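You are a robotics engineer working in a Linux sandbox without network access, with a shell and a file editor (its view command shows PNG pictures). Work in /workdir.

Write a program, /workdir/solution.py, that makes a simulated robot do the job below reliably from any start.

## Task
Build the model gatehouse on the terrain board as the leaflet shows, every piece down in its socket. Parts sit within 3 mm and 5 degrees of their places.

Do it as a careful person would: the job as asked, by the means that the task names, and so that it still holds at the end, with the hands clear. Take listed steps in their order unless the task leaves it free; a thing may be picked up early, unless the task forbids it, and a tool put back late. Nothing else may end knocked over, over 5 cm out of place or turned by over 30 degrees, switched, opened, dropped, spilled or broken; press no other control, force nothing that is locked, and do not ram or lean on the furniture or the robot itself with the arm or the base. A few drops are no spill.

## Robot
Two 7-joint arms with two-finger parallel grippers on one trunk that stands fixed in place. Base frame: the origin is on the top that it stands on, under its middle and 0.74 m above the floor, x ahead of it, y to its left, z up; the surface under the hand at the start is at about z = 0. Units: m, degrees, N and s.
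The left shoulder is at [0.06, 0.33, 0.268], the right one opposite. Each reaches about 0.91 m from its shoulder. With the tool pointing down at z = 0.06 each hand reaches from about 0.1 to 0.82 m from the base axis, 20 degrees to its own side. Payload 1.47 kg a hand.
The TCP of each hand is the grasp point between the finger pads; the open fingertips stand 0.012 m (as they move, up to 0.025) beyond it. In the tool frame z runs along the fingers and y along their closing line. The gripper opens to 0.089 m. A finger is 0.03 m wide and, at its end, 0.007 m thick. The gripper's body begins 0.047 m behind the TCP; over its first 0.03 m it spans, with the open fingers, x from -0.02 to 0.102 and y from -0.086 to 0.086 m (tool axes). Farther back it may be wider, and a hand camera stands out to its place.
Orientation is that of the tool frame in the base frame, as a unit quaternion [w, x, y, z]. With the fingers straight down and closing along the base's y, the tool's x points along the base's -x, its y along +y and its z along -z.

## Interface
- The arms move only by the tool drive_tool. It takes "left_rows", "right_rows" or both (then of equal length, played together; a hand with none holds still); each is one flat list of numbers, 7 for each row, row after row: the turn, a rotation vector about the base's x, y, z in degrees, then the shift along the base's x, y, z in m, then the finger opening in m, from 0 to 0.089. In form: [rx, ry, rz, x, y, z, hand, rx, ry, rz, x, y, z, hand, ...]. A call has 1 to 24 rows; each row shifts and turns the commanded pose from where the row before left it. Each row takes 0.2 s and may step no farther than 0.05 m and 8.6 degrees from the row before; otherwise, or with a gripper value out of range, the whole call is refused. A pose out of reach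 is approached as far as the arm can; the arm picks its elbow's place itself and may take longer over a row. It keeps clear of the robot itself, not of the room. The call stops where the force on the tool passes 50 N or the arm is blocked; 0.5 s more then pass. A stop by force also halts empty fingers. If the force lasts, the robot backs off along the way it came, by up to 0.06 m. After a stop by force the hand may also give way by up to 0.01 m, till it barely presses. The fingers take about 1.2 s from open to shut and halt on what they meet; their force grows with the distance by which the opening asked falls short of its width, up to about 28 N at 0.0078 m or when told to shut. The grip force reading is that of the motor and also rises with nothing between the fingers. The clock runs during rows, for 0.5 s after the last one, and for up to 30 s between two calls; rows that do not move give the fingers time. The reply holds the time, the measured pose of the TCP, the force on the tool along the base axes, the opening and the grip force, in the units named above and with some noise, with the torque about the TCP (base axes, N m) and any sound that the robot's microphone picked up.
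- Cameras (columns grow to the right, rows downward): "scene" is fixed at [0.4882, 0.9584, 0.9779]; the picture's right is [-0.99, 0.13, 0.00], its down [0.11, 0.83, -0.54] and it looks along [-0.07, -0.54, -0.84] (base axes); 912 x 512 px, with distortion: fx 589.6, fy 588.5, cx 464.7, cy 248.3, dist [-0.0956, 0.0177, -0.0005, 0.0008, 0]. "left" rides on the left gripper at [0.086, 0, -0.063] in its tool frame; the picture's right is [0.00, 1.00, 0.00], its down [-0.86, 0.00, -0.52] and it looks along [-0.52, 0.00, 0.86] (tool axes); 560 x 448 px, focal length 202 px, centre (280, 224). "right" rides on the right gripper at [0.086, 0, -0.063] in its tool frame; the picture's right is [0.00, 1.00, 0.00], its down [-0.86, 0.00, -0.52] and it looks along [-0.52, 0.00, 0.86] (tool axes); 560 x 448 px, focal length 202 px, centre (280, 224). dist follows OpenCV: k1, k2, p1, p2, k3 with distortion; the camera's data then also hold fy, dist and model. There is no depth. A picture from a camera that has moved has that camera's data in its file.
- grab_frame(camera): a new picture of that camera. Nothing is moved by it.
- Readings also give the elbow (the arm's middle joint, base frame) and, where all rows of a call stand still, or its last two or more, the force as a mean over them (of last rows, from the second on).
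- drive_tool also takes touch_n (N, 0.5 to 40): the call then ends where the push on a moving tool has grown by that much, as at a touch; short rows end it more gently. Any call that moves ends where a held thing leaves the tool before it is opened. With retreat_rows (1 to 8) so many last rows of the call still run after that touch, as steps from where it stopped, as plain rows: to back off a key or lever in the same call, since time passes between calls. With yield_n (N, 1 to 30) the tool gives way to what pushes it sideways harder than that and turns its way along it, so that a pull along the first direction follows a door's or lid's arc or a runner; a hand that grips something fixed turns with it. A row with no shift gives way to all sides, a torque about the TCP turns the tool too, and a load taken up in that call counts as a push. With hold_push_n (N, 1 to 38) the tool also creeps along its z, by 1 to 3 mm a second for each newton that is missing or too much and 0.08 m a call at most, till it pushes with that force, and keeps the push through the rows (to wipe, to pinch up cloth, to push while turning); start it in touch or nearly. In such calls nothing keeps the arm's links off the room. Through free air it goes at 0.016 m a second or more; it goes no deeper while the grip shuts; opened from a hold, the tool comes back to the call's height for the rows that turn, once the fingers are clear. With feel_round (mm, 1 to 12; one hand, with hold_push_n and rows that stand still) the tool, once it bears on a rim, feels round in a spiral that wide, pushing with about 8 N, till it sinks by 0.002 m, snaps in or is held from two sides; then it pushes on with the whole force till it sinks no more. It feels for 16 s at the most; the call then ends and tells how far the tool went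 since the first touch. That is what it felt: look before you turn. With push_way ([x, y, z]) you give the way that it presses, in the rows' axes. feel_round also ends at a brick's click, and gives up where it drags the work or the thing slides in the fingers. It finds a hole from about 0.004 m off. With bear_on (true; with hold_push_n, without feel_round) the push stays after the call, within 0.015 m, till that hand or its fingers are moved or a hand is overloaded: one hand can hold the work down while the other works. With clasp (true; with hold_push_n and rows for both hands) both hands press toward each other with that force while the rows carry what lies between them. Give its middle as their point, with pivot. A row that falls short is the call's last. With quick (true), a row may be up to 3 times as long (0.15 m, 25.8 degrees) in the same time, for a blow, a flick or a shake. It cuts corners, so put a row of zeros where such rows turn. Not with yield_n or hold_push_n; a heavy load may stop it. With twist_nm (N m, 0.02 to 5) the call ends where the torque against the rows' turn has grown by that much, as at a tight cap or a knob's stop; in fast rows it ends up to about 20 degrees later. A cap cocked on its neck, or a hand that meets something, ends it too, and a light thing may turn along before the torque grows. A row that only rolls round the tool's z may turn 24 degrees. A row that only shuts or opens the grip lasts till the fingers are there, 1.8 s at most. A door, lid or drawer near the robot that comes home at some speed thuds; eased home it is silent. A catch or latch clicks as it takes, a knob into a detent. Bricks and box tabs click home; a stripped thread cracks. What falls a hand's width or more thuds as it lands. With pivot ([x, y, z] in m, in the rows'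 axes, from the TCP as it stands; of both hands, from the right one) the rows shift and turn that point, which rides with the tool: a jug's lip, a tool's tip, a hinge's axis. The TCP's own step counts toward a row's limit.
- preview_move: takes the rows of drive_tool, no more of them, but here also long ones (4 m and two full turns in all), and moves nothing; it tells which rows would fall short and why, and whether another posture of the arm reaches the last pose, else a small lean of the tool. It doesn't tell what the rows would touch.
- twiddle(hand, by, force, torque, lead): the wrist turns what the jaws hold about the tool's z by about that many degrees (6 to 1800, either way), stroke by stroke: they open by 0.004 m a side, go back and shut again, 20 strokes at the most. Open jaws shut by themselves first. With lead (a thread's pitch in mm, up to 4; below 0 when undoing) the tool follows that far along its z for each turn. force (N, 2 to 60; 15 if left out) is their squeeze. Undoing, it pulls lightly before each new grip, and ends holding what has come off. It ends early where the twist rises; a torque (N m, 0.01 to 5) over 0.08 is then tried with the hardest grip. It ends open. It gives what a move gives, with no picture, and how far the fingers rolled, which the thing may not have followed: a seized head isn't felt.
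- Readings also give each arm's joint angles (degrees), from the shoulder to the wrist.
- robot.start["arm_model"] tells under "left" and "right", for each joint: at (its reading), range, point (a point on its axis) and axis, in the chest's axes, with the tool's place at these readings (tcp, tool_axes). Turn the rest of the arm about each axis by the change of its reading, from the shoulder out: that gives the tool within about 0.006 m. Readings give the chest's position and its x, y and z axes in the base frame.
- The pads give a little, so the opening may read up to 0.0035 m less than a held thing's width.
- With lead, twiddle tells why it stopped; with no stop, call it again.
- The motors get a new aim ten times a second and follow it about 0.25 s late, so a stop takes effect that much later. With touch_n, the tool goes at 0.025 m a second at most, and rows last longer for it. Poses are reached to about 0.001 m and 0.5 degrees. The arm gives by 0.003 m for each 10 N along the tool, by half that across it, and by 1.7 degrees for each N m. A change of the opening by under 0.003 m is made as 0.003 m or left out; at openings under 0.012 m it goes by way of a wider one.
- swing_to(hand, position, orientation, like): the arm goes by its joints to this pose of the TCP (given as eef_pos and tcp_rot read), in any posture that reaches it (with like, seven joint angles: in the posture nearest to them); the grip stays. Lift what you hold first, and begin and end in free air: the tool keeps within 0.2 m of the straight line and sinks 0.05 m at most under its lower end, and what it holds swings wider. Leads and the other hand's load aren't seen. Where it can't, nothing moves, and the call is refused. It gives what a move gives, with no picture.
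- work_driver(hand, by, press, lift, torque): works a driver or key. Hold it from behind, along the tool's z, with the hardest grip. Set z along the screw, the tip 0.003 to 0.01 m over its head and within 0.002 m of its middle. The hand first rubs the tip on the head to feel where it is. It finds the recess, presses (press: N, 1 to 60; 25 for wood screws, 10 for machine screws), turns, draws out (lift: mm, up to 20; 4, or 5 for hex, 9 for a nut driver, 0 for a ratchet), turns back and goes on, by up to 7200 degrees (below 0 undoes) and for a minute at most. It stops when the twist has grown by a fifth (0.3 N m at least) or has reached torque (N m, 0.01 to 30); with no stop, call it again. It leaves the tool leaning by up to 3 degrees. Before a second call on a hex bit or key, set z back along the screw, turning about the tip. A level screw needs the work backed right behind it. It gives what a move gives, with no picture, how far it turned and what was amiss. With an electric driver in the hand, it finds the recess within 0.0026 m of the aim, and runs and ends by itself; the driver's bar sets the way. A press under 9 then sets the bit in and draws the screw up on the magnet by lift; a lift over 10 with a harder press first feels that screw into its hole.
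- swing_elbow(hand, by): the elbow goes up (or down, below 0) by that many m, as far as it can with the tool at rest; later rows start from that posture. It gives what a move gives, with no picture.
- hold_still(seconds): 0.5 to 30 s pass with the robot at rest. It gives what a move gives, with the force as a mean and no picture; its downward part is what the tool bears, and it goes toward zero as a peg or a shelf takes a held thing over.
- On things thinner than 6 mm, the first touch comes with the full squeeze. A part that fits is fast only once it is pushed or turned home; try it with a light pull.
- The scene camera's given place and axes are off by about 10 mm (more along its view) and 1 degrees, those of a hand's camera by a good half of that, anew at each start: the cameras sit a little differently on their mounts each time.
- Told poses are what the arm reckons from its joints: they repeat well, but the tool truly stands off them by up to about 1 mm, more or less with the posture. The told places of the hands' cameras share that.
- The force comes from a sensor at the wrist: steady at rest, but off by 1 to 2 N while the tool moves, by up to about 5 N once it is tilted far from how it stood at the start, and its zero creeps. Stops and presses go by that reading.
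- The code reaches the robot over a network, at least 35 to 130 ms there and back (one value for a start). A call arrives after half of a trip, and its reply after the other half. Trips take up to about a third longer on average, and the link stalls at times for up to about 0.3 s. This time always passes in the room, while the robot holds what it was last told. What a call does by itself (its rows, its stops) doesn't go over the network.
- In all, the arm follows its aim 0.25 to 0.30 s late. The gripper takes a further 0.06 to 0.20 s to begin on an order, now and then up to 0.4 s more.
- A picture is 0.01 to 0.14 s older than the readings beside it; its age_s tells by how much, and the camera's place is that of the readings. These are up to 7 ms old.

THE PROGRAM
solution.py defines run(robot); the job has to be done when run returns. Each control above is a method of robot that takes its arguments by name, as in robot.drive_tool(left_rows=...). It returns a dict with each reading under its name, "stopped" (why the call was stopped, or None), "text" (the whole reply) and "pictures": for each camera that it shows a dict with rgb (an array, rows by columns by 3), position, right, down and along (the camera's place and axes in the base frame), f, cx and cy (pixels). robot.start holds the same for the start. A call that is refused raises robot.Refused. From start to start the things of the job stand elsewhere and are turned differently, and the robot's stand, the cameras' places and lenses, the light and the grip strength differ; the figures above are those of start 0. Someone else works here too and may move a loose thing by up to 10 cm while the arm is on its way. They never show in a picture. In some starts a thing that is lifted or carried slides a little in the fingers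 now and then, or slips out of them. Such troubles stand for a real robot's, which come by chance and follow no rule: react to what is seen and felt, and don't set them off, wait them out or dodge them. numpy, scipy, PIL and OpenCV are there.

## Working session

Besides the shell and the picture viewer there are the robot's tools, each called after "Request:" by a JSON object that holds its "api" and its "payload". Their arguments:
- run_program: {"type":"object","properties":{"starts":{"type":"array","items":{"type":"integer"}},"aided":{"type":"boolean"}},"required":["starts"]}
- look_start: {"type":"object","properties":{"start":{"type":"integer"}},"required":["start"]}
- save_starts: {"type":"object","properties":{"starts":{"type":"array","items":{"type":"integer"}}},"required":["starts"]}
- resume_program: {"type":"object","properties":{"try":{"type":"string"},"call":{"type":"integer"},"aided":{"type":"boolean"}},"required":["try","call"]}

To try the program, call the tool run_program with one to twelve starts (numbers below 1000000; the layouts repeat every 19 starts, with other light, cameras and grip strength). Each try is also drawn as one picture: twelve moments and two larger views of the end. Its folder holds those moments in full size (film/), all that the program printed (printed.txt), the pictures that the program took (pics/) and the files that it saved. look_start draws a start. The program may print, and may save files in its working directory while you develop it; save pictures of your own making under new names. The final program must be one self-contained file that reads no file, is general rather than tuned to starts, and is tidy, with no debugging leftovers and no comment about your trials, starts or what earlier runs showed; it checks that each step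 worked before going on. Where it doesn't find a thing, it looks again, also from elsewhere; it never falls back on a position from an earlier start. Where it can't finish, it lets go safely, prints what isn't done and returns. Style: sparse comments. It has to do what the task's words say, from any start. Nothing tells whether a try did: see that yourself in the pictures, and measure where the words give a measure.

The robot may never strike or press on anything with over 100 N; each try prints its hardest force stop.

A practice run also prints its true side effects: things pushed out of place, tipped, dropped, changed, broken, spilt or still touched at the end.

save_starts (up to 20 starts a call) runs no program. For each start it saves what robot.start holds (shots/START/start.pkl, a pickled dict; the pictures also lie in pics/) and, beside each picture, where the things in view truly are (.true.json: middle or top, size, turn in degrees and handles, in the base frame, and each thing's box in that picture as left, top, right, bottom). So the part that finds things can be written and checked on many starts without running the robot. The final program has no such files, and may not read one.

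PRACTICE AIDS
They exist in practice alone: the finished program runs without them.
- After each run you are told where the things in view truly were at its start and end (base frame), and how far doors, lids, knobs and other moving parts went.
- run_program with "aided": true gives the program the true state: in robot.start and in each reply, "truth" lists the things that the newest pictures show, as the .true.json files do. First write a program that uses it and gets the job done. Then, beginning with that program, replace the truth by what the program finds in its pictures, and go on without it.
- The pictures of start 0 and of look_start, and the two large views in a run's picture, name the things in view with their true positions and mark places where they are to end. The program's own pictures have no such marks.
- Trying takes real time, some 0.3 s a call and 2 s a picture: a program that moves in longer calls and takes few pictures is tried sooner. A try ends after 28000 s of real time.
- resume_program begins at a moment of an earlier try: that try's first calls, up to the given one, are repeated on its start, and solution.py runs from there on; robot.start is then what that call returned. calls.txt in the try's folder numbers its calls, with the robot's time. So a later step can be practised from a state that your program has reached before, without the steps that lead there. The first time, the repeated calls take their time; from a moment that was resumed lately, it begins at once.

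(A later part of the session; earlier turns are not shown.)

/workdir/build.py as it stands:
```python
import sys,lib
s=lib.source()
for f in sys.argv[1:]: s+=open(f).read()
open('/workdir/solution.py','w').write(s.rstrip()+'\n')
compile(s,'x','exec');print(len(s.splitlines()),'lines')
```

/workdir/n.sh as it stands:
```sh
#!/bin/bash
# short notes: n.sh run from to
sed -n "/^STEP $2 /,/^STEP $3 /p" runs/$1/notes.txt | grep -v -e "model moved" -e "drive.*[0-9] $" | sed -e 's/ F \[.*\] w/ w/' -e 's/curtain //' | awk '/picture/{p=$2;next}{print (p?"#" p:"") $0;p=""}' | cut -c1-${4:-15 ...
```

```bash
cd /workdir && sed -n "/^STEP 5 /,/^STEP 6 /p" runs/015_start2/notes.txt | cut -c1-170 | tail -n +8; sed -n "/^STEP 0 /,/^STEP 1 /p" runs/015_start2/notes.txt | cut -c1-170 | tail -n +8
```

```text
  drive [0.0, 0.0, 110.0] miss [-0.5, 0.0, -0.2] [0.1, 0.1, 0.1] F [0.2, 0.8, -0.3] w 52.1 
  picture 71 left
  held kept [-0.1, 0.6, -0.3] [0.0, 0.5, -0.0] ev [0.68, 0.72] true-fit [-0.7, -0.3, 0.9] zspan -0.0
  model moved [-0.3, -0.4, -0.0] -0.3 rest [-0.0, 0.0, -0.2] [0.0, 0.4, 0.0] ev 0.61
  drive [-0.8, -0.8, -89.9] miss [0.3, -0.0, 0.1] [0.1, 0.1, -0.0] F [0.0, 0.5, -0.4] w 52.1 
  picture 72 left
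  held kept [-0.2, 0.7, -0.5] [0.0, 0.6, -0.1] ev [0.74, 0.73] true-fit [-0.6, -0.6, 0.4] zspan 1.0
  model moved [1.0, -1.0, -0.0] 0.3 rest [0.0, -0.0, -0.4] [0.1, 0.2, 0.0] ev 0.58
  drive [0.4, -0.9, -14.4] miss [0.1, -0.2, 9.7] [-0.0, 0.1, -0.3] F [0.1, 0.1, 0.9] w 52.1 TOUCH
  picture 73 left
  held kept [-0.2, 0.5, -0.4] [-0.0, 0.5, -0.0] ev [0.77, 0.75] true-fit [-0.5, 0.0, 0.7] zspan 0.0
  model moved [-0.4, 0.1, -0.0] 0.0 rest [-0.0, 0.0, -0.4] [0.1, 0.2, -0.0] ev 0.58
  RIM lower 0.3
  drive [0.0, 0.0, 4.7] miss [-0.2, 0.1, -0.1] [0.2, -0.0, -0.0] F [-0.1, 0.6, -0.5] w 52.1 
  picture 74 left
  held kept [-0.2, 0.5, -0.5] [0.0, 0.5, -0.0] ev [0.77, 0.73] true-fit [-0.4, -0.8, -0.1] zspan 0.0
  model moved [0.1, 0.1, -0.0] -0.1 rest [0.0, -0.0, -0.5] [0.2, 0.2, -0.0] ev 0.56
  drive [-0.1, 0.4, -13.9] miss [-0.2, 0.6, 8.7] [-0.4, -0.0, 0.2] F [-0.1, 1.0, 0.6] w 52.1 TOUCH
  picture 75 left
  held kept [-0.2, 0.7, -0.5] [-0.0, 0.5, 0.0] ev [0.78, 0.77] true-fit [-0.3, -1.0, -0.0] zspan 1.0
  model moved [0.3, -1.4, -0.0] 0.3 rest [0.0, -0.0, -0.3] [0.2, 0.3, 0.0] ev 0.5
  RIM lower 0.0
  drive [0.0, 0.0, 5.4] miss [-0.6, -0.3, 0.3] [0.0, 0.0, 0.0] F [-0.1, 0.4, -0.2] w 52.1 
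  picture 76 left
  held kept [-0.2, 0.8, -0.7] [0.0, 0.5, -0.0] ev [0.76, 0.73] true-fit [0.0, -0.6, 0.5] zspan 1.0
  model moved [-0.1, 1.3, -0.0] -0.4 rest [-0.0, 0.0, -0.4] [0.1, 0.3, -0.0] ev 0.58
  drive [0.6, -0.3, -14.3] miss [0.6, -0.3, 9.6] [0.3, 0.1, 0.2] F [0.2, 1.3, -0.1] w 52.1 TOUCH
  picture 77 left
  held kept [-0.1, 0.7, -0.6] [0.0, 0.4, 0.0] ev [0.77, 0.76] true-fit [-0.6, -0.7, 0.6] zspan 1.0
  model moved [-0.2, -0.1, -0.0] 0.1 rest [-0.0, 0.0, -0.4] [0.1, 0.1, 0.0] ev 0.58
  RIM lower 0.3
  drive [0.0, 0.0, 4.7] miss [-0.2, -0.2, -0.4] [0.0, 0.0, 0.0] F [-0.1, 0.5, -0.5] w 52.1 
  picture 78 left
  held kept [-0.2, 0.7, -0.9] [0.0, 0.3, 0.1] ev [0.84, 0.74] true-fit [-0.0, -0.4, -0.2] zspan 0.0
  model moved [0.4, 0.1, -0.0] -0.1 rest [0.0, -0.0, -0.3] [0.1, 0.3, 0.0] ev 0.59
  drive [-0.2, -0.5, -13.6] miss [-0.8, 0.3, 9.8] [-0.0, -0.3, -0.4] F [0.1, 0.3, 0.5] w 52.1 TOUCH
  picture 79 left
  held kept [-0.2, 0.6, -0.7] [0.0, 0.3, 0.1] ev [0.82, 0.77] true-fit [0.2, -0.2, -0.2] zspan 1.0
  model moved [-0.3, -0.3, -0.0] 0.1 rest [-0.0, 0.0, -0.4] [0.1, 0.2, 0.0] ev 0.55
  RIM lower 0.4
  drive [0.0, 0.0, 4.7] miss [-0.1, 0.0, 0.0] [0.1, 0.1, 0.0] F [-0.2, 0.5, -0.6] w 52.1 
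  picture 80 left
  held kept [-0.2, 0.7, -0.9] [0.0, 0.3, 0.2] ev [0.88, 0.71] true-fit [0.6, -0.2, 0.2] zspan 1.0
  model moved [0.3, 0.3, -0.0] -0.1 rest [0.0, -0.0, -0.2] [0.1, 0.2, 0.0] ev 0.57
  drive [0.8, 2.6, -14.0] miss [0.5, -0.0, 2.6] [0.0, 0.2, 0.4] F [-0.5, 0.5, 1.2] w 52.1 TOUCH
  picture 81 left
  held kept [-0.1, 0.5, -0.8] [0.0, 0.3, 0.2] ev [0.85, 0.8] true-fit [0.1, -0.7, -0.3] zspan -0.0
  model moved [-0.6, 0.0, -0.0] -0.0 rest [-0.0, 0.0, -0.6] [0.0, 0.0, -0.0] ev 0.61
  drive [0.1, 0.2, 69.5] miss [-0.3, -0.5, 0.1] [0.2, 0.0, -0.0] F [0.2, 0.4, 0.1] w 60.1 
  picture 82 left
  model moved [0.3, 0.9, -0.0] -0.1 rest [0.0, -0.0, -0.6] [0.1, 0.5, -0.0] ev 0.64
  seated 5 True views 1 merit 0.83
STEP 6 grey storey t=555 left cost 2.0 at [0.34, 0.08, 0.03] grasp [-28.0, 0.0, 48.2] z [0.0, 0.0, -1.0] final True
  drive [0.0, 0.0, 110.0] miss [-0.3, 0.0, -0.3] [0.0, 0.0, 0.0] F [-0.2, -0.1, -0.5] w 22.0 
  picture 33 left
  held kept [0.0, 0.6, -0.3] [-0.0, -0.1, 0.0] ev [0.58, 0.91] true-fit [-0.1, -1.1, 0.3] zspan 0.7
  model moved [-0.7, 0.4, -0.0] -0.2 rest [-0.0, -0.0, -0.3] [0.0, -0.0, -0.0] ev 0.87
  drive [0.0, 0.6, -86.9] miss [0.8, -0.1, -0.3] [-0.2, -0.2, -0.0] F [0.1, 0.5, 0.0] w 22.0 
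  picture 34 left
  held kept [0.0, 0.9, -0.0] [-0.0, -0.1, 0.1] ev [0.62, 0.9] true-fit [-0.8, -0.7, -0.1] zspan 0.7
  model moved [-0.0, -0.6, -0.0] -0.0 rest [0.0, -0.0, -0.2] [-0.1, -0.0, 0.0] ev 0.89
  drive [-0.3, -0.5, -14.6] miss [-0.3, -0.0, 9.6] [-0.1, 0.0, 0.0] F [0.3, -0.6, 0.0] w 22.0 TOUCH
  picture 35 left
  held kept [0.0, 0.6, -0.0] [-0.0, -0.1, 0.0] ev [0.56, 0.91] true-fit [-1.1, -0.9, -0.0] zspan 0.7
  model moved [-0.2, -0.2, -0.0] 0.0 rest [-0.0, -0.0, -0.1] [-0.1, 0.0, 0.0] ev 0.88
  RIM lower 0.0
  drive [0.0, 0.0, 5.5] miss [-0.1, 0.2, 0.3] [0.0, 0.0, 0.0] F [-0.1, 0.0, 0.0] w 22.0 
  picture 36 left
  held kept [0.0, 0.5, 0.3] [-0.0, -0.0, 0.0] ev [0.61, 0.91] true-fit [-1.0, -0.7, -0.4] zspan 0.7
  model moved [0.2, -0.0, -0.0] 0.0 rest [0.0, -0.0, -0.3] [-0.1, -0.0, -0.0] ev 0.89
  drive [-0.3, -0.5, -15.4] miss [-0.3, -0.1, 8.6] [-0.1, 0.0, 0.0] F [0.0, 0.0, -0.1] w 22.0 TOUCH
  picture 37 left
  held SLID [0.0, 0.6, -1.1] [-0.0, -0.0, 0.1] ev [0.66, 0.94] true-fit [-1.6, -1.3, 0.4] zspan 0.7
  model moved [0.1, 0.1, -0.0] -0.0 rest [-0.0, 0.0, -0.1] [-0.1, -0.0, -0.0] ev 0.88
  RIM lower 0.0
  drive [0.0, 0.0, 5.0] miss [-0.1, 0.2, 0.5] [0.1, -0.1, 0.0] F [0.0, 0.2, -0.4] w 22.0 
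  picture 38 left
  held kept [-0.0, 0.2, 0.2] [-0.0, 0.1, 0.0] ev [0.59, 0.93] true-fit [-1.5, -0.7, 0.5] zspan 0.7
  model moved [-0.3, -0.0, -0.0] 0.0 rest [-0.0, -0.0, -0.1] [-0.1, 0.0, 0.0] ev 0.89
  drive [0.4, 0.0, -15.1] miss [0.2, 0.2, 10.1] [0.3, 0.2, -0.0] F [0.0, -0.2, 0.2] w 22.0 TOUCH
  picture 39 left
  held kept [-0.0, 0.1, 0.4] [-0.0, 0.1, 0.0] ev [0.59, 0.95] true-fit [-1.0, -0.8, 0.4] zspan 0.7
  model moved [0.1, 0.1, -0.0] -0.0 rest [0.0, 0.0, -0.2] [-0.1, 0.0, -0.0] ev 0.89
  RIM lower 0.0
  drive [0.0, 0.0, 4.9] miss [-0.2, 0.1, 0.3] [0.0, 0.0, 0.0] F [-0.3, 0.2, -0.2] w 22.0 
  picture 40 left
  held kept [-0.0, 0.1, 0.4] [-0.0, 0.1, 0.0] ev [0.57, 0.94] true-fit [-0.9, -1.1, 0.5] zspan 0.7
  model moved [-0.0, -0.3, -0.0] 0.0 rest [0.0, -0.0, -0.1] [-0.1, -0.0, -0.0] ev 0.89
  drive [-0.2, 0.8, -15.0] miss [0.3, -0.4, 10.2] [-0.2, 0.0, -0.0] F [-0.1, -0.4, -0.1] w 22.0 TOUCH
  picture 41 left
  held kept [-0.0, -0.1, 0.3] [0.0, 0.1, 0.0] ev [0.56, 0.94] true-fit [-0.7, -0.5, -0.1] zspan 0.7
  model moved [0.4, 0.1, -0.0] -0.0 rest [-0.0, 0.0, -0.0] [-0.1, -0.0, -0.0] ev 0.89
  RIM lower 0.1
  drive [0.0, 0.0, 4.7] miss [0.1, -0.1, 0.0] [0.1, -0.1, 0.0] F [-0.1, 0.2, -0.1] w 22.0 
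  picture 42 left
  held kept [0.0, 0.3, 0.5] [0.0, 0.0, 0.0] ev [0.6, 0.9] true-fit [-0.7, -0.8, 0.3] zspan 0.7
  model moved [-0.2, 0.1, -0.0] 0.0 rest [-0.0, 0.0, 0.1] [-0.1, -0.0, -0.0] ev 0.89
  drive [-0.3, -1.8, -14.6] miss [0.4, 0.0, 2.4] [-0.1, 0.0, -0.0] F [-0.4, 0.4, 0.6] w 22.0 TOUCH
  picture 43 left
  held kept [-0.0, 0.1, 0.3] [0.0, 0.1, 0.0] ev [0.58, 0.94] true-fit [-0.4, -1.3, 0.3] zspan 0.7
  model moved [0.1, -0.2, -0.0] 0.0 rest [-0.0, -0.0, 0.0] [-0.1, 0.0, 0.0] ev 0.87
  drive [0.0, 0.1, 81.8] miss [-0.7, 0.1, 0.3] [0.2, -0.2, 0.0] F [0.4, -0.1, 0.1] w 30.1 
  picture 44 left
  model moved [-0.0, 0.5, -0.0] -0.0 rest [-0.0, -0.0, -0.4] [0.0, -0.0, -0.0] ev 0.86
  seated 0 True views 1 merit 0.70
STEP 1 curtain wall t=298 left cost 1.0 at [0.17, 0.03, 0.03] grasp [0.0, 0.0, 42.6] z [0.0, 0.0, -1.0] final True
```

```bash
cd /workdir && python3 build.py tail_dbg.py && rm -rf runs/00[1-6]* 2>/dev/null; ls runs | wc -l
```

```text
1933 lines
35
```

Request:
{"api": "run_program", "payload": {"starts": [5,0,1,3,7,9], "aided": true}}

```text
start 5: the program ran to its end; ended at 2203 s after 1041 calls; force stops 0; side effects: none; picture: runs/017_start5/film.png
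truly, at the start (base frame, m): grey tower storey middle [0.487, 0.704, 0.029], turned -27.0 degrees; grey tower storey middle [0.108, 0.164, 0.029], turned -98.0 degrees; beige tower storey middle [0.034, 0.475, 0.024], turned 50.0 degrees; beige tower storey middle [0.177, -0.067, 0.024], turned -8.0 degrees; beige tower storey middle [0.365, 0.101, 0.024], turned -93.0 degrees; battlement middle [0.345, 0.516, 0.015], turned -112.0 degrees; yellow banner middle [0.385, 0.622, 0.039], turned -91.0 degrees; red roof middle [0.435, 0.202, 0.029], turned -106.0 degrees; gate arch middle [0.322, 0.754, 0.035], turned 108.0 degrees; portcullis middle [0.187, 0.62, 0.044], turned -115.0 degrees; curtain wall middle [0.47, 0.54, 0.027], turned 41.0 degrees; curtain wall middle [0.332, 0.026, 0.027], turned 77.0 degrees; wooden bridge middle [0.44, 0.065, 0.009], turned 12.0 degrees; treasure chest middle [0.244, -0.153, 0.014], turned 167.0 degrees; slotted block middle [0.187, 0.62, 0.012], turned -115.0 degrees; masking tape middle [0.68, -0.15, 0.013], turned -75.0 degrees
truly, at the end (base frame, m): grey tower storey middle [0.256, 0.368, 0.044], turned -180.0 degrees; grey tower storey middle [0.255, 0.232, 0.044], turned 0.0 degrees; beige tower storey middle [0.254, 0.233, 0.129], turned 1.0 degrees; beige tower storey middle [0.255, 0.233, 0.089], turned -90.0 degrees; beige tower storey middle [0.255, 0.367, 0.089], turned -90.0 degrees; battlement middle [0.255, 0.367, 0.12], turned -90.0 degrees; yellow banner middle [0.255, 0.366, 0.153], turned -91.0 degrees; red roof middle [0.253, 0.233, 0.174], turned -90.0 degrees; gate arch middle [0.256, 0.3, 0.05], turned 90.0 degrees; portcullis middle [0.256, 0.3, 0.062], turned -90.0 degrees; curtain wall middle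 [0.323, 0.367, 0.041], turned 90.0 degrees; curtain wall middle [0.322, 0.231, 0.041], turned 90.0 degrees; wooden bridge middle [0.038, 0.161, 0.009], turned 90.0 degrees; treasure chest middle [0.33, 0.3, 0.028], turned -90.0 degrees
Trouble: the chest is not where it was.
Trouble: there is no clear way.
Trouble: there is no clear way.
Trouble: there is no clear way.
Giving up: too many attempts came to nothing.
Not in place: bridge.
rim hits 3 slides 0 placed 13 views 245 calls 798 time 2202.8 real 3135 cpu 866 MB 1430

start 0: the program ran to its end; ended at 914 s after 584 calls; force stops 0; side effects: none; picture: runs/017_start0/film.png
truly, at the start (base frame, m): grey tower storey middle [0.363, 0.5, 0.029], turned 62.0 degrees; grey tower storey middle [0.524, 0.164, 0.029], turned 70.0 degrees; beige tower storey middle [0.504, 0.676, 0.024], turned -56.0 degrees; beige tower storey middle [0.248, 0.186, 0.024], turned 107.0 degrees; beige tower storey middle [0.374, -0.001, 0.024], turned 143.0 degrees; battlement middle [0.654, 0.382, 0.015], turned 35.0 degrees; yellow banner middle [0.69, 0.57, 0.039], turned 20.0 degrees; red roof middle [0.129, 0.146, 0.029], turned 118.0 degrees; gate arch middle [0.617, 0.477, 0.035], turned 6.0 degrees; portcullis middle [0.479, 0.534, 0.044], turned -122.0 degrees; curtain wall middle [0.523, 0.427, 0.027], turned 32.0 degrees; curtain wall middle [0.063, 0.068, 0.027], turned 91.0 degrees; wooden bridge middle [0.587, 0.233, 0.009], turned -36.0 degrees; treasure chest middle [0.467, 0.06, 0.014], turned 154.0 degrees; masking tape middle [0.375, -0.304, 0.013], turned -120.0 degrees; slotted block middle [0.48, 0.534, 0.012], turned -122.0 degrees
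truly, at the end (base frame, m): grey tower storey middle [0.44, 0.363, 0.044], turned 45.0 degrees; grey tower storey middle [0.345, 0.267, 0.044], turned 44.0 degrees; beige tower storey middle [0.439, 0.362, 0.089], turned -135.0 degrees; beige tower storey middle [0.345, 0.267, 0.129], turned 134.0 degrees; beige tower storey middle [0.344, 0.267, 0.089], turned -46.0 degrees; battlement middle [0.439, 0.362, 0.12], turned -45.0 degrees; yellow banner middle [0.439, 0.362, 0.153], turned 45.0 degrees; red roof middle [0.345, 0.266, 0.174], turned 134.0 degrees; gate arch middle [0.393, 0.315, 0.05], turned 45.0 degrees; portcullis middle [0.393, 0.315, 0.062], turned -135.0 degrees; curtain wall middle [0.488, 0.315, 0.041], turned -135.0 degrees; curtain wall middle [0.392, 0.219, 0.041], turned 45.0 degrees; wooden bridge middle [0.356, 0.352, 0.027], turned 45.0 degrees; treasure chest middle [0.445, 0.262, 0.028], turned -135.0 degrees
Trouble: the bridge sits badly in the fingers.
All pieces are in their sockets.
rim hits 2 slides 0 placed 14 views 145 calls 441 time 914.4 real 1226 cpu 102 MB 441

start 1: the program ran to its end; ended at 1072 s after 686 calls; force stops 0; side effects: none; picture: runs/017_start1/film.png
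truly, at the start (base frame, m): grey tower storey middle [0.563, 0.14, 0.029], turned -30.0 degrees; grey tower storey middle [0.146, -0.097, 0.029], turned 174.0 degrees; beige tower storey middle [0.532, 0.237, 0.024], turned -29.0 degrees; beige tower storey middle [0.265, -0.205, 0.024], turned -56.0 degrees; beige tower storey middle [0.047, 0.18, 0.024], turned -46.0 degrees; battlement middle [0.662, 0.256, 0.015], turned 106.0 degrees; yellow banner middle [0.232, 0.383, 0.039], turned 15.0 degrees; red roof middle [0.254, -0.061, 0.029], turned 149.0 degrees; gate arch middle [0.634, 0.485, 0.035], turned -34.0 degrees; portcullis middle [0.512, 0.396, 0.044], turned -113.0 degrees; curtain wall middle [0.471, 0.478, 0.027], turned -122.0 degrees; curtain wall middle [0.375, -0.009, 0.027], turned -27.0 degrees; wooden bridge middle [0.119, 0.025, 0.009], turned -37.0 degrees; treasure chest middle [0.098, 0.08, 0.014], turned 54.0 degrees; gatehouse leaflet middle [0.607, -0.072, 0.133], turned -145.0 degrees; slotted block middle [0.513, 0.396, 0.012], turned -113.0 degrees
truly, at the end (base frame, m): grey tower storey middle [0.37, 0.221, 0.044], turned 45.0 degrees; grey tower storey middle [0.274, 0.125, 0.044], turned 45.0 degrees; beige tower storey middle [0.37, 0.221, 0.089], turned -135.0 degrees; beige tower storey middle [0.275, 0.125, 0.089], turned -135.0 degrees; beige tower storey middle [0.275, 0.125, 0.129], turned -135.0 degrees; battlement middle [0.371, 0.221, 0.12], turned -45.0 degrees; yellow banner middle [0.371, 0.221, 0.153], turned 47.0 degrees; red roof middle [0.275, 0.125, 0.174], turned 136.0 degrees; gate arch middle [0.322, 0.173, 0.05], turned -135.0 degrees; portcullis middle [0.322, 0.173, 0.062], turned 45.0 degrees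; curtain wall middle [0.321, 0.078, 0.041], turned -135.0 degrees; curtain wall middle [0.418, 0.173, 0.041], turned 45.0 degrees; wooden bridge middle [0.284, 0.21, 0.027], turned 45.0 degrees; treasure chest middle [0.375, 0.12, 0.028], turned 45.0 degrees; masking tape middle [0.304, -0.445, 0.013], turned -120.0 degrees
Trouble: the chest is not where it was.
Trouble: the beige storey slipped out of the fingers.
All pieces are in their sockets.
rim hits 18 slides 1 placed 14 views 177 calls 511 time 1072.3 real 1554 cpu 149 MB 418

start 3: the program ran to its end; ended at 1079 s after 716 calls; force stops 0; side effects: none; picture: runs/017_start3/film.png
truly, at the start (base frame, m): grey tower storey middle [0.573, 0.233, 0.029], turned 123.0 degrees; grey tower storey middle [0.269, -0.055, 0.029], turned 152.0 degrees; beige tower storey middle [0.579, 0.55, 0.024], turned 80.0 degrees; beige tower storey middle [0.158, -0.04, 0.024], turned 146.0 degrees; battlement middle [0.718, 0.258, 0.015], turned 166.0 degrees; yellow banner middle [0.592, 0.401, 0.039], turned -128.0 degrees; red roof middle [0.192, -0.273, 0.029], turned 160.0 degrees; gate arch middle [0.514, 0.302, 0.035], turned 105.0 degrees; portcullis middle [0.486, 0.402, 0.044], turned -110.0 degrees; curtain wall middle [0.63, 0.497, 0.027], turned -36.0 degrees; curtain wall middle [0.078, -0.095, 0.027], turned -136.0 degrees; wooden bridge middle [0.214, -0.171, 0.009], turned -37.0 degrees; treasure chest middle [0.004, -0.132, 0.014], turned 86.0 degrees; terrain board middle [0.329, 0.166, 0.011], turned -135.0 degrees; gatehouse leaflet middle [0.611, -0.023, 0.133], turned -137.0 degrees; slotted block middle [0.487, 0.402, 0.012], turned -110.0 degrees
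truly, at the end (base frame, m): grey tower storey middle [0.274, 0.125, 0.044], turned 45.0 degrees; grey tower storey middle [0.37, 0.221, 0.044], turned -135.0 degrees; beige tower storey middle [0.275, 0.125, 0.089], turned 45.0 degrees; beige tower storey middle [0.275, 0.125, 0.129], turned -135.0 degrees; beige tower storey middle [0.371, 0.221, 0.089], turned 45.0 degrees; battlement middle [0.371, 0.221, 0.12], turned 135.0 degrees; yellow banner middle [0.371, 0.222, 0.153], turned -135.0 degrees; red roof middle [0.275, 0.125, 0.174], turned 135.0 degrees; gate arch middle [0.322, 0.174, 0.05], turned -135.0 degrees; portcullis middle [0.322, 0.173, 0.062], turned 45.0 degrees; curtain wall middle [0.418, 0.173, 0.041], turned -135.0 degrees; curtain wall middle [0.322, 0.078, 0.041], turned -135.0 degrees; wooden bridge middle [0.285, 0.21, 0.027], turned 45.0 degrees; treasure chest middle [0.374, 0.12, 0.028], turned -135.0 degrees
Trouble: the bridge does not go into its socket.
Trouble: there is no clear way.
All pieces are in their sockets.
rim hits 17 slides 1 placed 14 views 177 calls 541 time 1079.4 real 1563 cpu 126 MB 400

start 7: the program ran to its end; ended at 1349 s after 855 calls; force stops 0; side effects: none; picture: runs/017_start7/film.png
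truly, at the start (base frame, m): grey tower storey middle [0.165, -0.245, 0.029], turned 37.0 degrees; grey tower storey middle [0.537, -0.186, 0.029], turned 147.0 degrees; beige tower storey middle [0.468, -0.093, 0.024], turned -58.0 degrees; beige tower storey middle [0.611, -0.66, 0.024], turned -90.0 degrees; beige tower storey middle [0.58, -0.506, 0.024], turned 22.0 degrees; battlement middle [0.153, 0.044, 0.015], turned -74.0 degrees; yellow banner middle [0.223, -0.213, 0.039], turned -112.0 degrees; red roof middle [0.638, -0.267, 0.029], turned 50.0 degrees; gate arch middle [0.02, -0.183, 0.035], turned -160.0 degrees; portcullis middle [0.143, -0.129, 0.044], turned -44.0 degrees; curtain wall middle [0.275, -0.125, 0.027], turned -132.0 degrees; curtain wall middle [0.294, -0.554, 0.027], turned 45.0 degrees; wooden bridge middle [0.806, -0.549, 0.009], turned -9.0 degrees; treasure chest middle [0.585, -0.399, 0.014], turned -120.0 degrees; gatehouse leaflet middle [0.622, -0.008, 0.133], turned -45.0 degrees; terrain board middle [0.4, -0.307, 0.011], turned -45.0 degrees
truly, at the end (base frame, m): grey tower storey middle [0.442, -0.363, 0.044], turned -45.0 degrees; grey tower storey middle [0.345, -0.267, 0.044], turned 136.0 degrees; beige tower storey middle [0.345, -0.267, 0.089], turned -134.0 degrees; beige tower storey middle [0.443, -0.363, 0.129], turned 135.0 degrees; beige tower storey middle [0.442, -0.363, 0.089], turned -135.0 degrees; battlement middle [0.345, -0.267, 0.12], turned 46.0 degrees; yellow banner middle [0.345, -0.267, 0.153], turned -44.0 degrees; red roof middle [0.443, -0.363, 0.174], turned -135.0 degrees; gate arch middle [0.393, -0.314, 0.05], turned -45.0 degrees; portcullis middle [0.394, -0.314, 0.062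], turned 135.0 degrees; curtain wall middle [0.392, -0.218, 0.041], turned 135.0 degrees; curtain wall middle [0.489, -0.315, 0.041], turned -45.0 degrees; wooden bridge middle [0.356, -0.352, 0.027], turned -45.0 degrees; treasure chest middle [0.446, -0.262, 0.028], turned 135.0 degrees
Trouble: there is no clear way.
Trouble: the beige storey is not where it was.
Trouble: the beige storey slipped out of the fingers.
Trouble: the beige storey slipped out of the fingers.
Trouble: the bridge does not go into its socket.
All pieces are in their sockets.
rim hits 23 slides 2 placed 14 views 220 calls 637 time 1348.6 real 1857 cpu 181 MB 448

start 9: the program ran to its end; ended at 801 s after 530 calls; force stops 0; side effects: none; picture: runs/017_start9/film.png
truly, at the start (base frame, m): grey tower storey middle [0.246, 0.442, 0.029], turned 162.0 degrees; grey tower storey middle [0.557, 0.019, 0.029], turned -98.0 degrees; beige tower storey middle [0.5, 0.366, 0.024], turned 30.0 degrees; beige tower storey middle [0.414, -0.207, 0.024], turned -164.0 degrees; beige tower storey middle [0.244, 0.012, 0.024], turned -178.0 degrees; battlement middle [0.495, 0.616, 0.015], turned -73.0 degrees; yellow banner middle [0.191, 0.524, 0.039], turned 156.0 degrees; red roof middle [0.4, 0.047, 0.029], turned -108.0 degrees; gate arch middle [0.177, 0.631, 0.035], turned 114.0 degrees; portcullis middle [0.311, 0.562, 0.044], turned -72.0 degrees; curtain wall middle [0.092, 0.433, 0.027], turned 88.0 degrees; curtain wall middle [0.337, -0.138, 0.027], turned 162.0 degrees; wooden bridge middle [0.505, 0.205, 0.009], turned -149.0 degrees; treasure chest middle [0.473, 0.033, 0.014], turned -57.0 degrees; terrain board middle [0.315, 0.25, 0.011], turned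 -90.0 degrees; slotted block middle [0.312, 0.562, 0.012], turned -72.0 degrees
truly, at the end (base frame, m): grey tower storey middle [0.305, 0.182, 0.044], turned 90.0 degrees; grey tower storey middle [0.306, 0.318, 0.044], turned 0.0 degrees; beige tower storey middle [0.306, 0.318, 0.089], turned 0.0 degrees; beige tower storey middle [0.305, 0.182, 0.129], turned 90.0 degrees; beige tower storey middle [0.305, 0.182, 0.089], turned 180.0 degrees; battlement middle [0.306, 0.318, 0.12], turned -90.0 degrees; yellow banner middle [0.305, 0.318, 0.153], turned 90.0 degrees; red roof middle [0.305, 0.182, 0.174], turned 90.0 degrees; gate arch middle [0.305, 0.25, 0.05], turned 90.0 degrees; portcullis middle [0.306, 0.25, 0.062], turned -90.0 degrees; curtain wall middle [0.373, 0.182, 0.041], turned -91.0 degrees; curtain wall middle [0.373, 0.318, 0.041], turned -90.0 degrees; wooden bridge middle [0.253, 0.25, 0.027], turned 90.0 degrees; treasure chest middle [0.38, 0.25, 0.028], turned 90.0 degrees
All pieces are in their sockets.
rim hits 1 slides 4 placed 14 views 127 calls 405 time 800.9 real 1125 cpu 96 MB 458
```

```bash
cd /workdir && grep -n -e "^STEP 13" -e "^!" -e "!call" -e "done" runs/017_start5/notes.txt | cut -c1-200 | sed -n 1,60p
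```

```text
41:! take Trouble the chest is not where it was
51:  done inspect
378:STEP 13 bridge t=804 left cost 11.4 at [0.44, 0.07, 0.01] grasp [0.0, 24.0, 33.8] z [0.0, 0.0, -1.0] final True
386:! place Trouble there is no clear way
396:  done set_down
397:  done put_aside
419:  done inspect
420:STEP 13 bridge t=869 left cost 11.7 at [0.38, 0.0, 0.01] grasp [0.0, 24.0, 33.8] z [0.0, 0.0, -1.0] final True
428:! place Trouble there is no clear way
438:  done set_down
439:  done put_aside
463:  done inspect
464:STEP 13 bridge t=944 left cost 14.6 at [0.38, 0.0, 0.01] grasp [0.0, 24.0, 33.8] z [0.0, 0.0, -1.0] final True
472:! place Trouble there is no clear way
482:  done set_down
483:  done put_aside
505:  done inspect
506:STEP 13 bridge t=1007 left cost 101.6 at [0.38, 0.0, 0.01] grasp [0.0, 0.0, 29.8] z [0.0, 0.0, -1.0] final False
523:  done set_down
524:STEP 13 bridge t=1073 left cost 101.2 at [0.43, 0.52, 0.01] grasp [0.0, 0.0, 29.8] z [0.0, 0.0, -1.0] final False
541:  done set_down
542:STEP 13 bridge t=1133 left cost 101.3 at [0.43, 0.52, 0.01] grasp [0.0, 0.0, 29.8] z [0.0, 0.0, -1.0] final False
559:  done set_down
560:STEP 13 bridge t=1195 left cost 101.3 at [0.11, 0.74, 0.01] grasp [0.0, 0.0, 29.8] z [0.0, 0.0, -1.0] final False
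577:  done set_down
578:STEP 13 bridge t=1257 left cost 102.0 at [0.11, 0.74, 0.01] grasp [0.0, 0.0, 29.8] z [0.0, 0.0, -1.0] final False
595:  done set_down
596:STEP 13 bridge t=1317 left cost 101.9 at [0.42, 0.61, 0.01] grasp [0.0, 0.0, 29.8] z [0.0, 0.0, -1.0] final False
613:  done set_down
614:STEP 13 bridge t=1377 left cost 101.0 at [0.38, 0.0, 0.01] grasp [0.0, 0.0, 29.8] z [0.0, 0.0, -1.0] final False
631:  done set_down
632:STEP 13 bridge t=1438 left cost 101.3 at [0.38, -0.0, 0.01] grasp [0.0, 0.0, 29.8] z [0.0, 0.0, -1.0] final False
649:  done set_down
650:STEP 13 bridge t=1499 left cost 101.4 at [0.38, -0.0, 0.01] grasp [0.0, 0.0, 29.8] z [0.0, 0.0, -1.0] final False
667:  done set_down
668:STEP 13 bridge t=1560 left cost 101.6 at [0.38, -0.0, 0.01] grasp [0.0, 0.0, 29.8] z [0.0, 0.0, -1.0] final False
685:  done set_down
686:STEP 13 bridge t=1624 left cost 101.1 at [0.11, 0.74, 0.01] grasp [0.0, 0.0, 29.8] z [0.0, 0.0, -1.0] final False
703:  done set_down
704:STEP 13 bridge t=1685 left cost 101.5 at [0.22, 0.76, 0.01] grasp [0.0, 0.0, 29.8] z [0.0, 0.0, -1.0] final False
721:  done set_down
722:STEP 13 bridge t=1753 left cost 101.1 at [0.38, -0.0, 0.01] grasp [0.0, 0.0, 29.8] z [0.0, 0.0, -1.0] final False
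739:  done set_down
740:STEP 13 bridge t=1815 right cost 102.5 at [0.38, 0.0, 0.01] grasp [0.0, 0.0, 29.8] z [0.0, 0.0, -1.0] final False
757:  done set_down
758:STEP 13 bridge t=1890 right cost 102.2 at [0.04, 0.16, 0.01] grasp [0.0, 0.0, 29.8] z [0.0, 0.0, -1.0] final False
775:  done set_down
776:STEP 13 bridge t=1951 right cost 101.9 at [0.04, 0.16, 0.01] grasp [0.0, 0.0, 29.8] z [0.0, 0.0, -1.0] final False
793:  done set_down
794:STEP 13 bridge t=2011 right cost 101.4 at [0.04, 0.16, 0.01] grasp [0.0, 0.0, 29.8] z [0.0, 0.0, -1.0] final False
811:  done set_down
812:STEP 13 bridge t=2071 right cost 102.0 at [0.04, 0.16, 0.01] grasp [0.0, 0.0, 29.8] z [0.0, 0.0, -1.0] final False
829:  done set_down
830:STEP 13 bridge t=2133 right cost 101.9 at [0.38, 0.0, 0.01] grasp [0.0, 0.0, 29.8] z [0.0, 0.0, -1.0] final False
847:  done set_down
```

```bash
cd /workdir && for s in 0 1 3 7 9; do echo == $s; awk '/^STEP/{if(n>1)print s, "RIM", n; s=$0; n=0} /RIM/{n++} /^!|!call/{print} END{if(n>1)print s,"RIM",n}' runs/017_start$s/notes.txt | cut -c1-190; done
```

```text
== 0
! place Trouble the bridge sits badly in the fingers
== 1
! take Trouble the chest is not where it was
STEP 0 chest t=278 left cost 2.5 at [-0.0, 0.08, 0.01] grasp [4.0, -0.0, 38.7] z [0.0, 0.0, -1.0] final True RIM 4
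STEP 1 curtain wall t=352 left cost 0.8 at [0.37, -0.01, 0.03] grasp [0.0, 0.0, 42.6] z [0.0, 0.0, -1.0] final True RIM 4
STEP 6 grey storey t=587 left cost 1.8 at [0.15, -0.1, 0.03] grasp [28.0, -0.0, 48.2] z [0.0, 0.0, -1.0] final True RIM 4
  !call drive_tool the beige storey slipped out of the fingers
! take Dropped the beige storey slipped out of the fingers
STEP 13 bridge t=958 left cost 3.2 at [0.12, 0.02, 0.01] grasp [0.0, -16.0, 33.8] z [0.0, 0.0, -1.0] final True RIM 4
== 3
STEP 6 grey storey t=472 left cost 1.8 at [0.57, 0.23, 0.03] grasp [0.0, -28.0, 48.2] z [0.0, 0.0, -1.0] final True RIM 6
! place Trouble the bridge does not go into its socket
STEP 13 bridge t=763 left cost 3.2 at [0.21, -0.17, 0.01] grasp [0.0, -16.0, 33.8] z [0.0, 0.0, -1.0] final True RIM 9
! place Trouble there is no clear way
== 7
STEP 1 curtain wall t=275 right cost 0.8 at [0.28, -0.13, 0.03] grasp [0.0, 0.0, 42.6] z [0.0, 0.0, -1.0] final True RIM 4
STEP 2 curtain wall t=336 right cost 0.9 at [0.29, -0.56, 0.03] grasp [0.0, 0.0, 42.6] z [0.0, 0.0, -1.0] final True RIM 4
! take Trouble there is no clear way
STEP 5 grey storey t=512 right cost 1.9 at [0.54, -0.19, 0.03] grasp [0.0, 28.0, 48.2] z [0.0, 0.0, -1.0] final True RIM 4
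! take Trouble the beige storey is not where it was
  !call drive_tool the beige storey slipped out of the fingers
! take Dropped the beige storey slipped out of the fingers
  !call swing_to the beige storey slipped out of the fingers right from [-20.0, 19.0, -1.0, 101.0, 0.0, 60.0, 30.0] to [-18.0, 13.0, -0.0, 108.0, 0.0, 59.0, 50.0] other [-16.0, -14.0, 1.0, 7
! place Dropped the beige storey slipped out of the fingers
! place Trouble the bridge does not go into its socket
STEP 13 bridge t=1120 right cost 2.7 at [0.35, -0.03, 0.01] grasp [0.0, -16.0, 33.8] z [0.0, 0.0, -1.0] final True RIM 9
== 9
  !call swing_to the robot refused a move (it found no way there; nothing moved) left from [-60.0, -18.0, 16.0, 128.0, -69.0, -7.0, -22.0] to [-100.0, -49.0, 31.0, 144.0, -142.0, -80.0, -84.
  !call swing_to the robot refused a move (it found no way there; nothing moved) left from [-60.0, -18.0, 16.0, 128.0, -69.0, -7.0, -22.0] to [-81.0, -34.0, 24.0, 136.0, -104.0, -44.0, -55.0
```

```bash
cd /workdir && ./n.sh 017_start3 13 14 175 | cut -c1-175 | head -90; ./n.sh 017_start0 13 14 175 | head -30
```

```text
STEP 13 bridge t=763 left cost 3.2 at [0.21, -0.17, 0.01] grasp [0.0, -16.0, 33.8] z [0.0, 0.0, -1.0] final True
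#121  sees bridge True [-0.4, 2.1, 0.0] 0.1 0.85
#122  sees bridge True [0.2, 0.9, 0.0] -0.0 0.83
#123  held kept [-0.0, -0.4, -0.4] [0.0, 0.1, 0.1] ev [0.84, 0.62] true-fit [-0.9, -0.0, 0.3] zspan -0.0
#124  held kept [-0.0, -0.3, -0.2] [0.0, 0.0, 0.0] ev [0.84, 0.47] true-fit [-0.5, 0.8, -0.1] zspan -0.0
  drive [-0.4, 0.2, -11.4] miss [-0.1, 0.2, 4.9] [-0.1, -0.1, 0.2] w 40.1 TOUCH
#125  held kept [-0.1, -0.3, -0.7] [0.0, 0.1, -0.0] ev [0.82, 0.47] true-fit [-1.1, 0.7, 1.0] zspan -0.0
  RIM lower 0.0
#126  held kept [-0.1, -0.5, -0.9] [0.0, 0.2, -0.0] ev [0.83, 0.45] true-fit [-1.1, 0.9, 1.0] zspan -0.0
  drive [0.2, -0.1, -10.5] miss [0.0, 0.1, 6.1] [0.0, -0.0, -0.3] w 40.1 TOUCH
#127  held kept [-0.1, -0.4, -0.3] [0.0, 0.0, -0.0] ev [0.84, 0.51] true-fit [-0.7, 0.8, 0.1] zspan 1.0
  RIM lower 0.0
#128  held kept [-0.0, -0.5, -0.3] [0.0, 0.0, 0.0] ev [0.84, 0.49] true-fit [-0.7, 0.2, 0.2] zspan 1.0
  drive [-0.8, 0.6, -10.8] miss [0.5, -0.3, 5.6] [0.2, 0.2, 0.1] w 40.1 TOUCH
#129  held kept [-0.0, -0.6, -0.6] [0.0, -0.0, 0.1] ev [0.84, 0.48] true-fit [-0.6, 0.9, 0.2] zspan -0.0
  RIM lower 0.0
#130  held kept [-0.0, -0.6, -0.5] [0.0, 0.1, 0.1] ev [0.83, 0.49] true-fit [-0.9, 1.0, 0.1] zspan -0.0
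  drive [0.6, -0.6, -10.7] miss [-0.8, -0.4, 5.6] [-0.0, 0.0, 0.2] w 40.1 TOUCH
#131  held kept [0.0, -0.6, -0.7] [0.0, -0.2, 0.0] ev [0.84, 0.53] true-fit [-1.4, 0.3, 0.5] zspan 1.0
  RIM lower 0.0
#132  held kept [0.1, -0.3, -0.4] [0.0, -0.3, 0.0] ev [0.84, 0.53] true-fit [-0.8, 1.0, 0.4] zspan 1.0
  drive [-0.8, 2.1, -11.1] miss [0.7, -0.1, 5.4] [-0.0, -0.0, 0.1] w 40.1 TOUCH
#133  held kept [0.0, -0.3, -0.1] [-0.0, -0.1, 0.0] ev [0.77, 0.46] true-fit [-0.4, 0.4, -0.8] zspan -0.0
  RIM lower 0.0
#134  held kept [0.0, -0.6, -0.7] [0.0, -0.2, 0.1] ev [0.82, 0.54] true-fit [-1.1, 0.6, -0.2] zspan -0.0
  drive [1.4, -0.5, -11.4] miss [-0.4, -0.5, 5.3] [0.0, 0.1, 0.0] w 40.1 TOUCH
#135  held kept [0.1, -0.6, -0.4] [0.0, -0.4, 0.1] ev [0.78, 0.5] true-fit [-1.1, 0.6, 0.5] zspan -0.0
  RIM lower 0.0
#136  held kept [0.0, -0.4, -0.4] [0.0, -0.2, 0.0] ev [0.82, 0.52] true-fit [-0.9, 0.6, 0.3] zspan 1.0
  drive [-1.1, -1.8, -11.0] miss [0.2, 0.2, 5.3] [0.1, 0.0, 0.0] w 40.1 TOUCH
#137  held kept [0.0, -0.5, -0.5] [0.0, -0.3, -0.0] ev [0.84, 0.48] true-fit [-1.0, 0.3, -0.2] zspan -0.0
  RIM lower 0.0
#138  held kept [-0.0, -0.5, -0.9] [0.0, -0.2, -0.0] ev [0.85, 0.49] true-fit [-1.5, 0.5, 0.9] zspan -0.0
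  drive [2.5, -1.3, -11.4] miss [0.2, 0.3, 6.1] [-0.3, -0.3, -0.4] w 40.1 TOUCH
#139  held kept [0.0, -0.5, -0.7] [0.0, -0.3, -0.1] ev [0.85, 0.56] true-fit [-0.8, 0.1, 0.7] zspan 1.0
  RIM lower 0.0
#140  held kept [0.0, -0.5, -0.7] [0.0, -0.3, -0.0] ev [0.85, 0.54] true-fit [-1.0, 0.5, 0.6] zspan 1.0
  drive [-3.0, 3.1, -11.0] miss [0.5, -0.5, 5.6] [-0.1, -0.0, 0.1] w 40.1 TOUCH
#141  held kept [0.0, -0.5, -0.9] [0.0, -0.3, 0.0] ev [0.83, 0.5] true-fit [-0.9, 0.2, 0.5] zspan 1.0
  RIM lower 0.0
! place Trouble the bridge does not go into its socket
#142  held kept [-0.0, -0.3, 0.1] [-0.0, -0.1, 0.0] ev [0.85, 0.83] true-fit [-0.5, 0.4, -0.9] zspan 1.0
#143  held kept [0.0, -0.3, -0.1] [-0.0, -0.2, 0.1] ev [0.87, 0.88] true-fit [-0.4, 0.9, -0.0] zspan -0.0
  drive [0.1, 0.3, -33.5] miss [0.3, -0.5, 8.1] [-0.2, 0.0, 0.0] w 40.1 TOUCH
#144  sees bridge True [-0.0, -0.0, 0.0] 0.1 0.81
  done set_down
  done put_aside
#146  seated 0 True views 2 merit 0.62
  seated 1 True views 2 merit 0.79
  seated 2 True views 2 merit 0.77
  seated 3 True views 2 merit 0.67
  seated 4 True views 2 merit 0.71
  seated 9 True views 2 merit 0.83
  seated 11 True views 2 merit 0.76
  seated 12 True views 2 merit 0.75
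#148  seated 5 True views 2 merit 0.52
#149  seated 8 True views 2 merit 0.78
  seated 10 True views 2 merit 0.73
#150  seated 6 True views 2 merit 0.67
  seated 7 True views 2 merit 0.77
  done inspect
STEP 13 bridge t=900 right cost 4.4 at [0.24, -0.09, 0.01] grasp [0.0, 20.0, 33.8] z [0.0, 0.0, -1.0] final True
#151  sees bridge True [-0.4, -0.4, 0.0] 0.0 0.88
#152  sees bridge True [0.2, 0.5, 0.0] 0.0 0.85
! place Trouble there is no clear way
#153  held kept [-0.1, 0.0, 0.1] [-0.0, -0.0, -0.0] ev [0.87, 0.93] true-fit [0.1, 0.2, -0.2] zspan 0.0
#154  held kept [-0.0, 0.2, -0.2] [-0.0, -0.2, -0.1] ev [0.76, 0.92] true-fit [-0.1, -0.1, 0.5] zspan 0.0
  drive [-0.1, -0.1, -33.0] miss [0.6, 0.4, 8.3] [0.1, -0.1, 0.2] w 40.1 TOUCH
#155  sees bridge True [0.4, -0.4, 0.0] 0.3 0.85
  done set_down
  done put_aside
#157  seated 0 True views 2 merit 0.62
  seated 1 True views 2 merit 0.80
  seated 2 True views 2 merit 0.74
  seated 3 True views 2 merit 0.77
  seated 4 True views 2 merit 0.66
  seated 9 True views 2 merit 0.85
  seated 11 True views 2 merit 0.74
  seated 12 True views 2 merit 0.82
#159  seated 7 True views 2 merit 0.78
#160  seated 8 True views 2 merit 0.72
  seated 10 True views 2 merit 0.70
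#161  seated 6 True views 2 merit 0.55
#162  seated 5 True views 2 merit 0.63
  done inspect
STEP 13 bridge t=993 left cost 5.2 at [0.24, -0.09, 0.01] grasp [0.0, 16.0, 33.8] z [0.0, 0.0, -1.0] final True
#163  sees bridge True [-0.8, 0.4, 0.0] 0.1 0.83
#164  sees bridge True [0.1, 0.7, 0.0] -0.2 0.8
#165  held kept [-0.1, -0.5, -0.5] [0.0, 0.3, -0.0] ev [0.81, 0.61] true-fit [-1.3, 0.3, 0.5] zspan -0.0
#166  held kept [-0.1, -0.4, -0.5] [0.0, 0.1, -0.0] ev [0.84, 0.48] true-fit [-0.9, 0.7, 0.7] zspan -0.0
STEP 13 bridge t=766 left cost 2.6 at [0.59, 0.23, 0.01] grasp [0.0, -12.0, 33.8] z [0.0, 0.0, -1.0] final True
#123  sees bridge True [0.4, 0.2, 0.0] 0.1 0.86
#124  sees bridge True [0.1, -0.2, 0.0] 0.1 0.84
#125  held kept [-0.0, 0.6, -0.7] [-0.0, 0.3, -0.2] ev [0.83, 0.75] true-fit [0.4, -0.5, 0.8] zspan 0.0
! place Trouble the bridge sits badly in the fingers
#126  held kept [-0.0, 0.7, -1.3] [0.0, 0.1, -0.1] ev [0.84, 0.86] true-fit [-0.1, -0.7, 1.0] zspan 1.0
#127  held kept [-0.0, 0.5, -1.2] [0.0, 0.2, -0.1] ev [0.85, 0.85] true-fit [0.1, -0.2, 1.4] zspan 0.0
  drive [0.3, -0.1, -32.9] miss [0.1, -0.4, 9.1] [-0.1, -0.1, -0.0] w 40.0 TOUCH
#128  sees bridge True [-0.0, -0.2, 0.0] -0.0 0.81
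  done set_down
  done put_aside
#130  seated 0 True views 2 merit 0.64
  seated 1 True views 2 merit 0.80
  seated 2 True views 2 merit 0.73
  seated 3 True views 2 merit 0.74
  seated 4 True views 2 merit 0.69
  seated 9 True views 2 merit 0.84
  seated 11 True views 2 merit 0.74
  seated 12 True views 2 merit 0.79
#131  seated 8 True views 2 merit 0.74
  seated 10 True views 2 merit 0.69
#132  seated 5 True views 2 merit 0.66
  seated 7 True views 2 merit 0.77
#133  seated 6 True views 2 merit 0.58
  done inspect
STEP 13 bridge t=838 left cost 3.4 at [0.35, 0.03, 0.01] grasp [-0.0, -2.3, 37.0] z [0.0, 0.26, -0.97] final True
#134  sees bridge True [0.4, -0.3, 0.0] -0.0 0.86
#135  sees bridge True [0.2, -0.5, 0.0] 0.1 0.85
#136  held kept [0.3, 0.2, -1.0] [0.0, -0.1, -0.1] ev [0.77, 0.72] true-fit [0.3, -0.6, 0.7] zspan 0.0
#137  held kept [0.4, -0.1, -1.4] [-0.0, -0.1, 0.0] ev [0.55, 0.77] true-fit [-0.4, -0.0, 1.3] zspan -0.0
```

```bash
cd /workdir && export OMP_NUM_THREADS=1 && grep -h "^STEP 13" runs/015_start{2,8,10,11,12}/notes.txt runs/017_start{1,7,9}/notes.txt | cut -c1-140; cat t23.py; ./n.sh 017_start1 13 14 175 | head -24
```

```text
STEP 13 bridge t=865 left cost 5.3 at [0.49, 0.38, 0.01] grasp [-0.0, -2.3, 37.0] z [0.0, 0.26, -0.97] final True
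STEP 13 bridge t=830 right cost 4.2 at [0.14, -0.22, 0.01] grasp [-0.0, -12.1, 34.5] z [0.0, 0.5, -0.87] final True
STEP 13 bridge t=927 right cost 6.9 at [0.29, -0.32, 0.01] grasp [0.0, 0.0, 29.8] z [0.0, 0.0, -1.0] final False
STEP 13 bridge t=988 left cost 3.9 at [0.13, -0.12, 0.01] grasp [0.0, -20.0, 33.8] z [0.0, 0.0, -1.0] final True
STEP 13 bridge t=866 right cost 2.7 at [0.63, -0.24, 0.01] grasp [-0.0, -2.3, 37.0] z [0.0, 0.26, -0.97] final True
STEP 13 bridge t=943 right cost 2.7 at [0.38, -0.24, 0.01] grasp [0.0, -20.0, 33.8] z [0.0, 0.0, -1.0] final True
STEP 13 bridge t=958 left cost 3.2 at [0.12, 0.02, 0.01] grasp [0.0, -16.0, 33.8] z [0.0, 0.0, -1.0] final True
STEP 13 bridge t=1077 right cost 7.3 at [0.81, -0.55, 0.01] grasp [-5.8, 0.0, 27.1] z [-0.5, 0.0, -0.87] final False
STEP 13 bridge t=1120 right cost 2.7 at [0.35, -0.03, 0.01] grasp [0.0, -16.0, 33.8] z [0.0, 0.0, -1.0] final True
STEP 13 bridge t=1262 right cost 3.4 at [0.35, -0.03, 0.01] grasp [0.0, 2.3, 37.0] z [-0.0, -0.26, -0.97] final True
STEP 13 bridge t=713 left cost 4.8 at [0.5, 0.2, 0.01] grasp [-0.0, 1.7, 37.0] z [0.0, 0.26, -0.97] final True
from dev import *
import sys
L=pickle.load(open(sys.argv[1]+'/log.pkl','rb'))
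ims=[]
for k in map(int,sys.argv[2:]):
    v=one_view(L,k);s=L['shots'][k];b,loose,placed=world_of(s)
    h=Thing(held_of(s).shape,s['held_fit']) if 'held_fit' in s else None
    T=[x for x in [h,*placed.values(),*loose] if x]
    c=h or min(T,key=lambda t:length(t.middle-apply(v.tool,0.06*UP)))
    ims.append(draw(v,T,crop=c,size=320))
sheet(ims,4)
STEP 13 bridge t=958 left cost 3.2 at [0.12, 0.02, 0.01] grasp [0.0, -16.0, 33.8] z [0.0, 0.0, -1.0] final True
#156  sees bridge True [-0.9, 1.1, 0.0] -0.8 0.75
#157  sees bridge True [0.4, 0.1, 0.0] -0.1 0.79
#158  held kept [-0.0, 0.2, 0.5] [-0.0, 0.0, 0.0] ev [0.74, 0.7] true-fit [-1.0, -0.2, -0.4] zspan -0.0
#159  held kept [-0.1, -0.2, -0.5] [0.0, 0.3, 0.1] ev [0.74, 0.56] true-fit [-1.1, -0.3, 0.3] zspan 1.0
  drive [-0.4, -0.1, -11.2] miss [-0.3, -0.4, 5.7] [0.2, 0.1, -0.0] w 40.0 TOUCH
#160  held kept [-0.0, 0.1, -0.0] [0.0, 0.1, 0.0] ev [0.78, 0.6] true-fit [-0.5, -0.6, -0.4] zspan -0.0
  RIM lower 0.0
#161  held kept [-0.1, 0.1, -0.3] [-0.0, 0.2, -0.0] ev [0.75, 0.6] true-fit [-0.8, -0.6, 0.3] zspan -0.0
  drive [0.2, 0.2, -11.4] miss [0.5, -0.1, 5.9] [-0.1, -0.4, 0.1] w 40.0 TOUCH
#162  held kept [-0.1, -0.1, -0.2] [0.0, 0.1, 0.1] ev [0.76, 0.63] true-fit [-0.9, -0.2, -0.3] zspan 1.0
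  RIM lower 0.0
#163  held kept [-0.1, -0.1, -0.0] [0.0, 0.2, -0.0] ev [0.76, 0.59] true-fit [-1.3, 0.1, -0.2] zspan 1.0
  drive [0.1, 0.1, -10.6] miss [0.2, 0.3, 5.1] [-0.2, 0.4, -0.4] w 40.0 TOUCH
#164  held kept [0.0, 0.0, 0.4] [-0.0, -0.1, 0.0] ev [0.76, 0.58] true-fit [-0.1, -0.2, -0.2] zspan -0.0
  RIM lower 0.0
#165  held kept [-0.0, -0.2, -0.2] [0.0, 0.1, 0.0] ev [0.76, 0.6] true-fit [-0.5, 0.0, 0.4] zspan -0.0
  drive [1.0, -1.5, -11.5] miss [-0.2, 0.1, 6.3] [0.0, -0.1, 0.1] w 40.0 TOUCH
#166  held kept [-0.0, -0.2, -0.3] [-0.0, 0.0, 0.0] ev [0.76, 0.55] true-fit [-0.3, -0.0, 0.3] zspan 0.0
  RIM lower 0.0
#167  held kept [-0.1, 0.3, 0.1] [-0.0, 0.2, 0.0] ev [0.72, 0.54] true-fit [-1.3, -0.1, -0.2] zspan 1.0
  drive [-2.2, 2.2, -11.0] miss [0.4, -0.4, 2.5] [0.1, -0.0, 0.0] w 40.0 TOUCH
#168  held kept [-0.0, -0.2, 0.1] [-0.0, -0.0, 0.0] ev [0.65, 0.58] true-fit [-0.4, -0.4, -0.6] zspan 0.0
#169  seated 13 True views 1 merit 0.72
```

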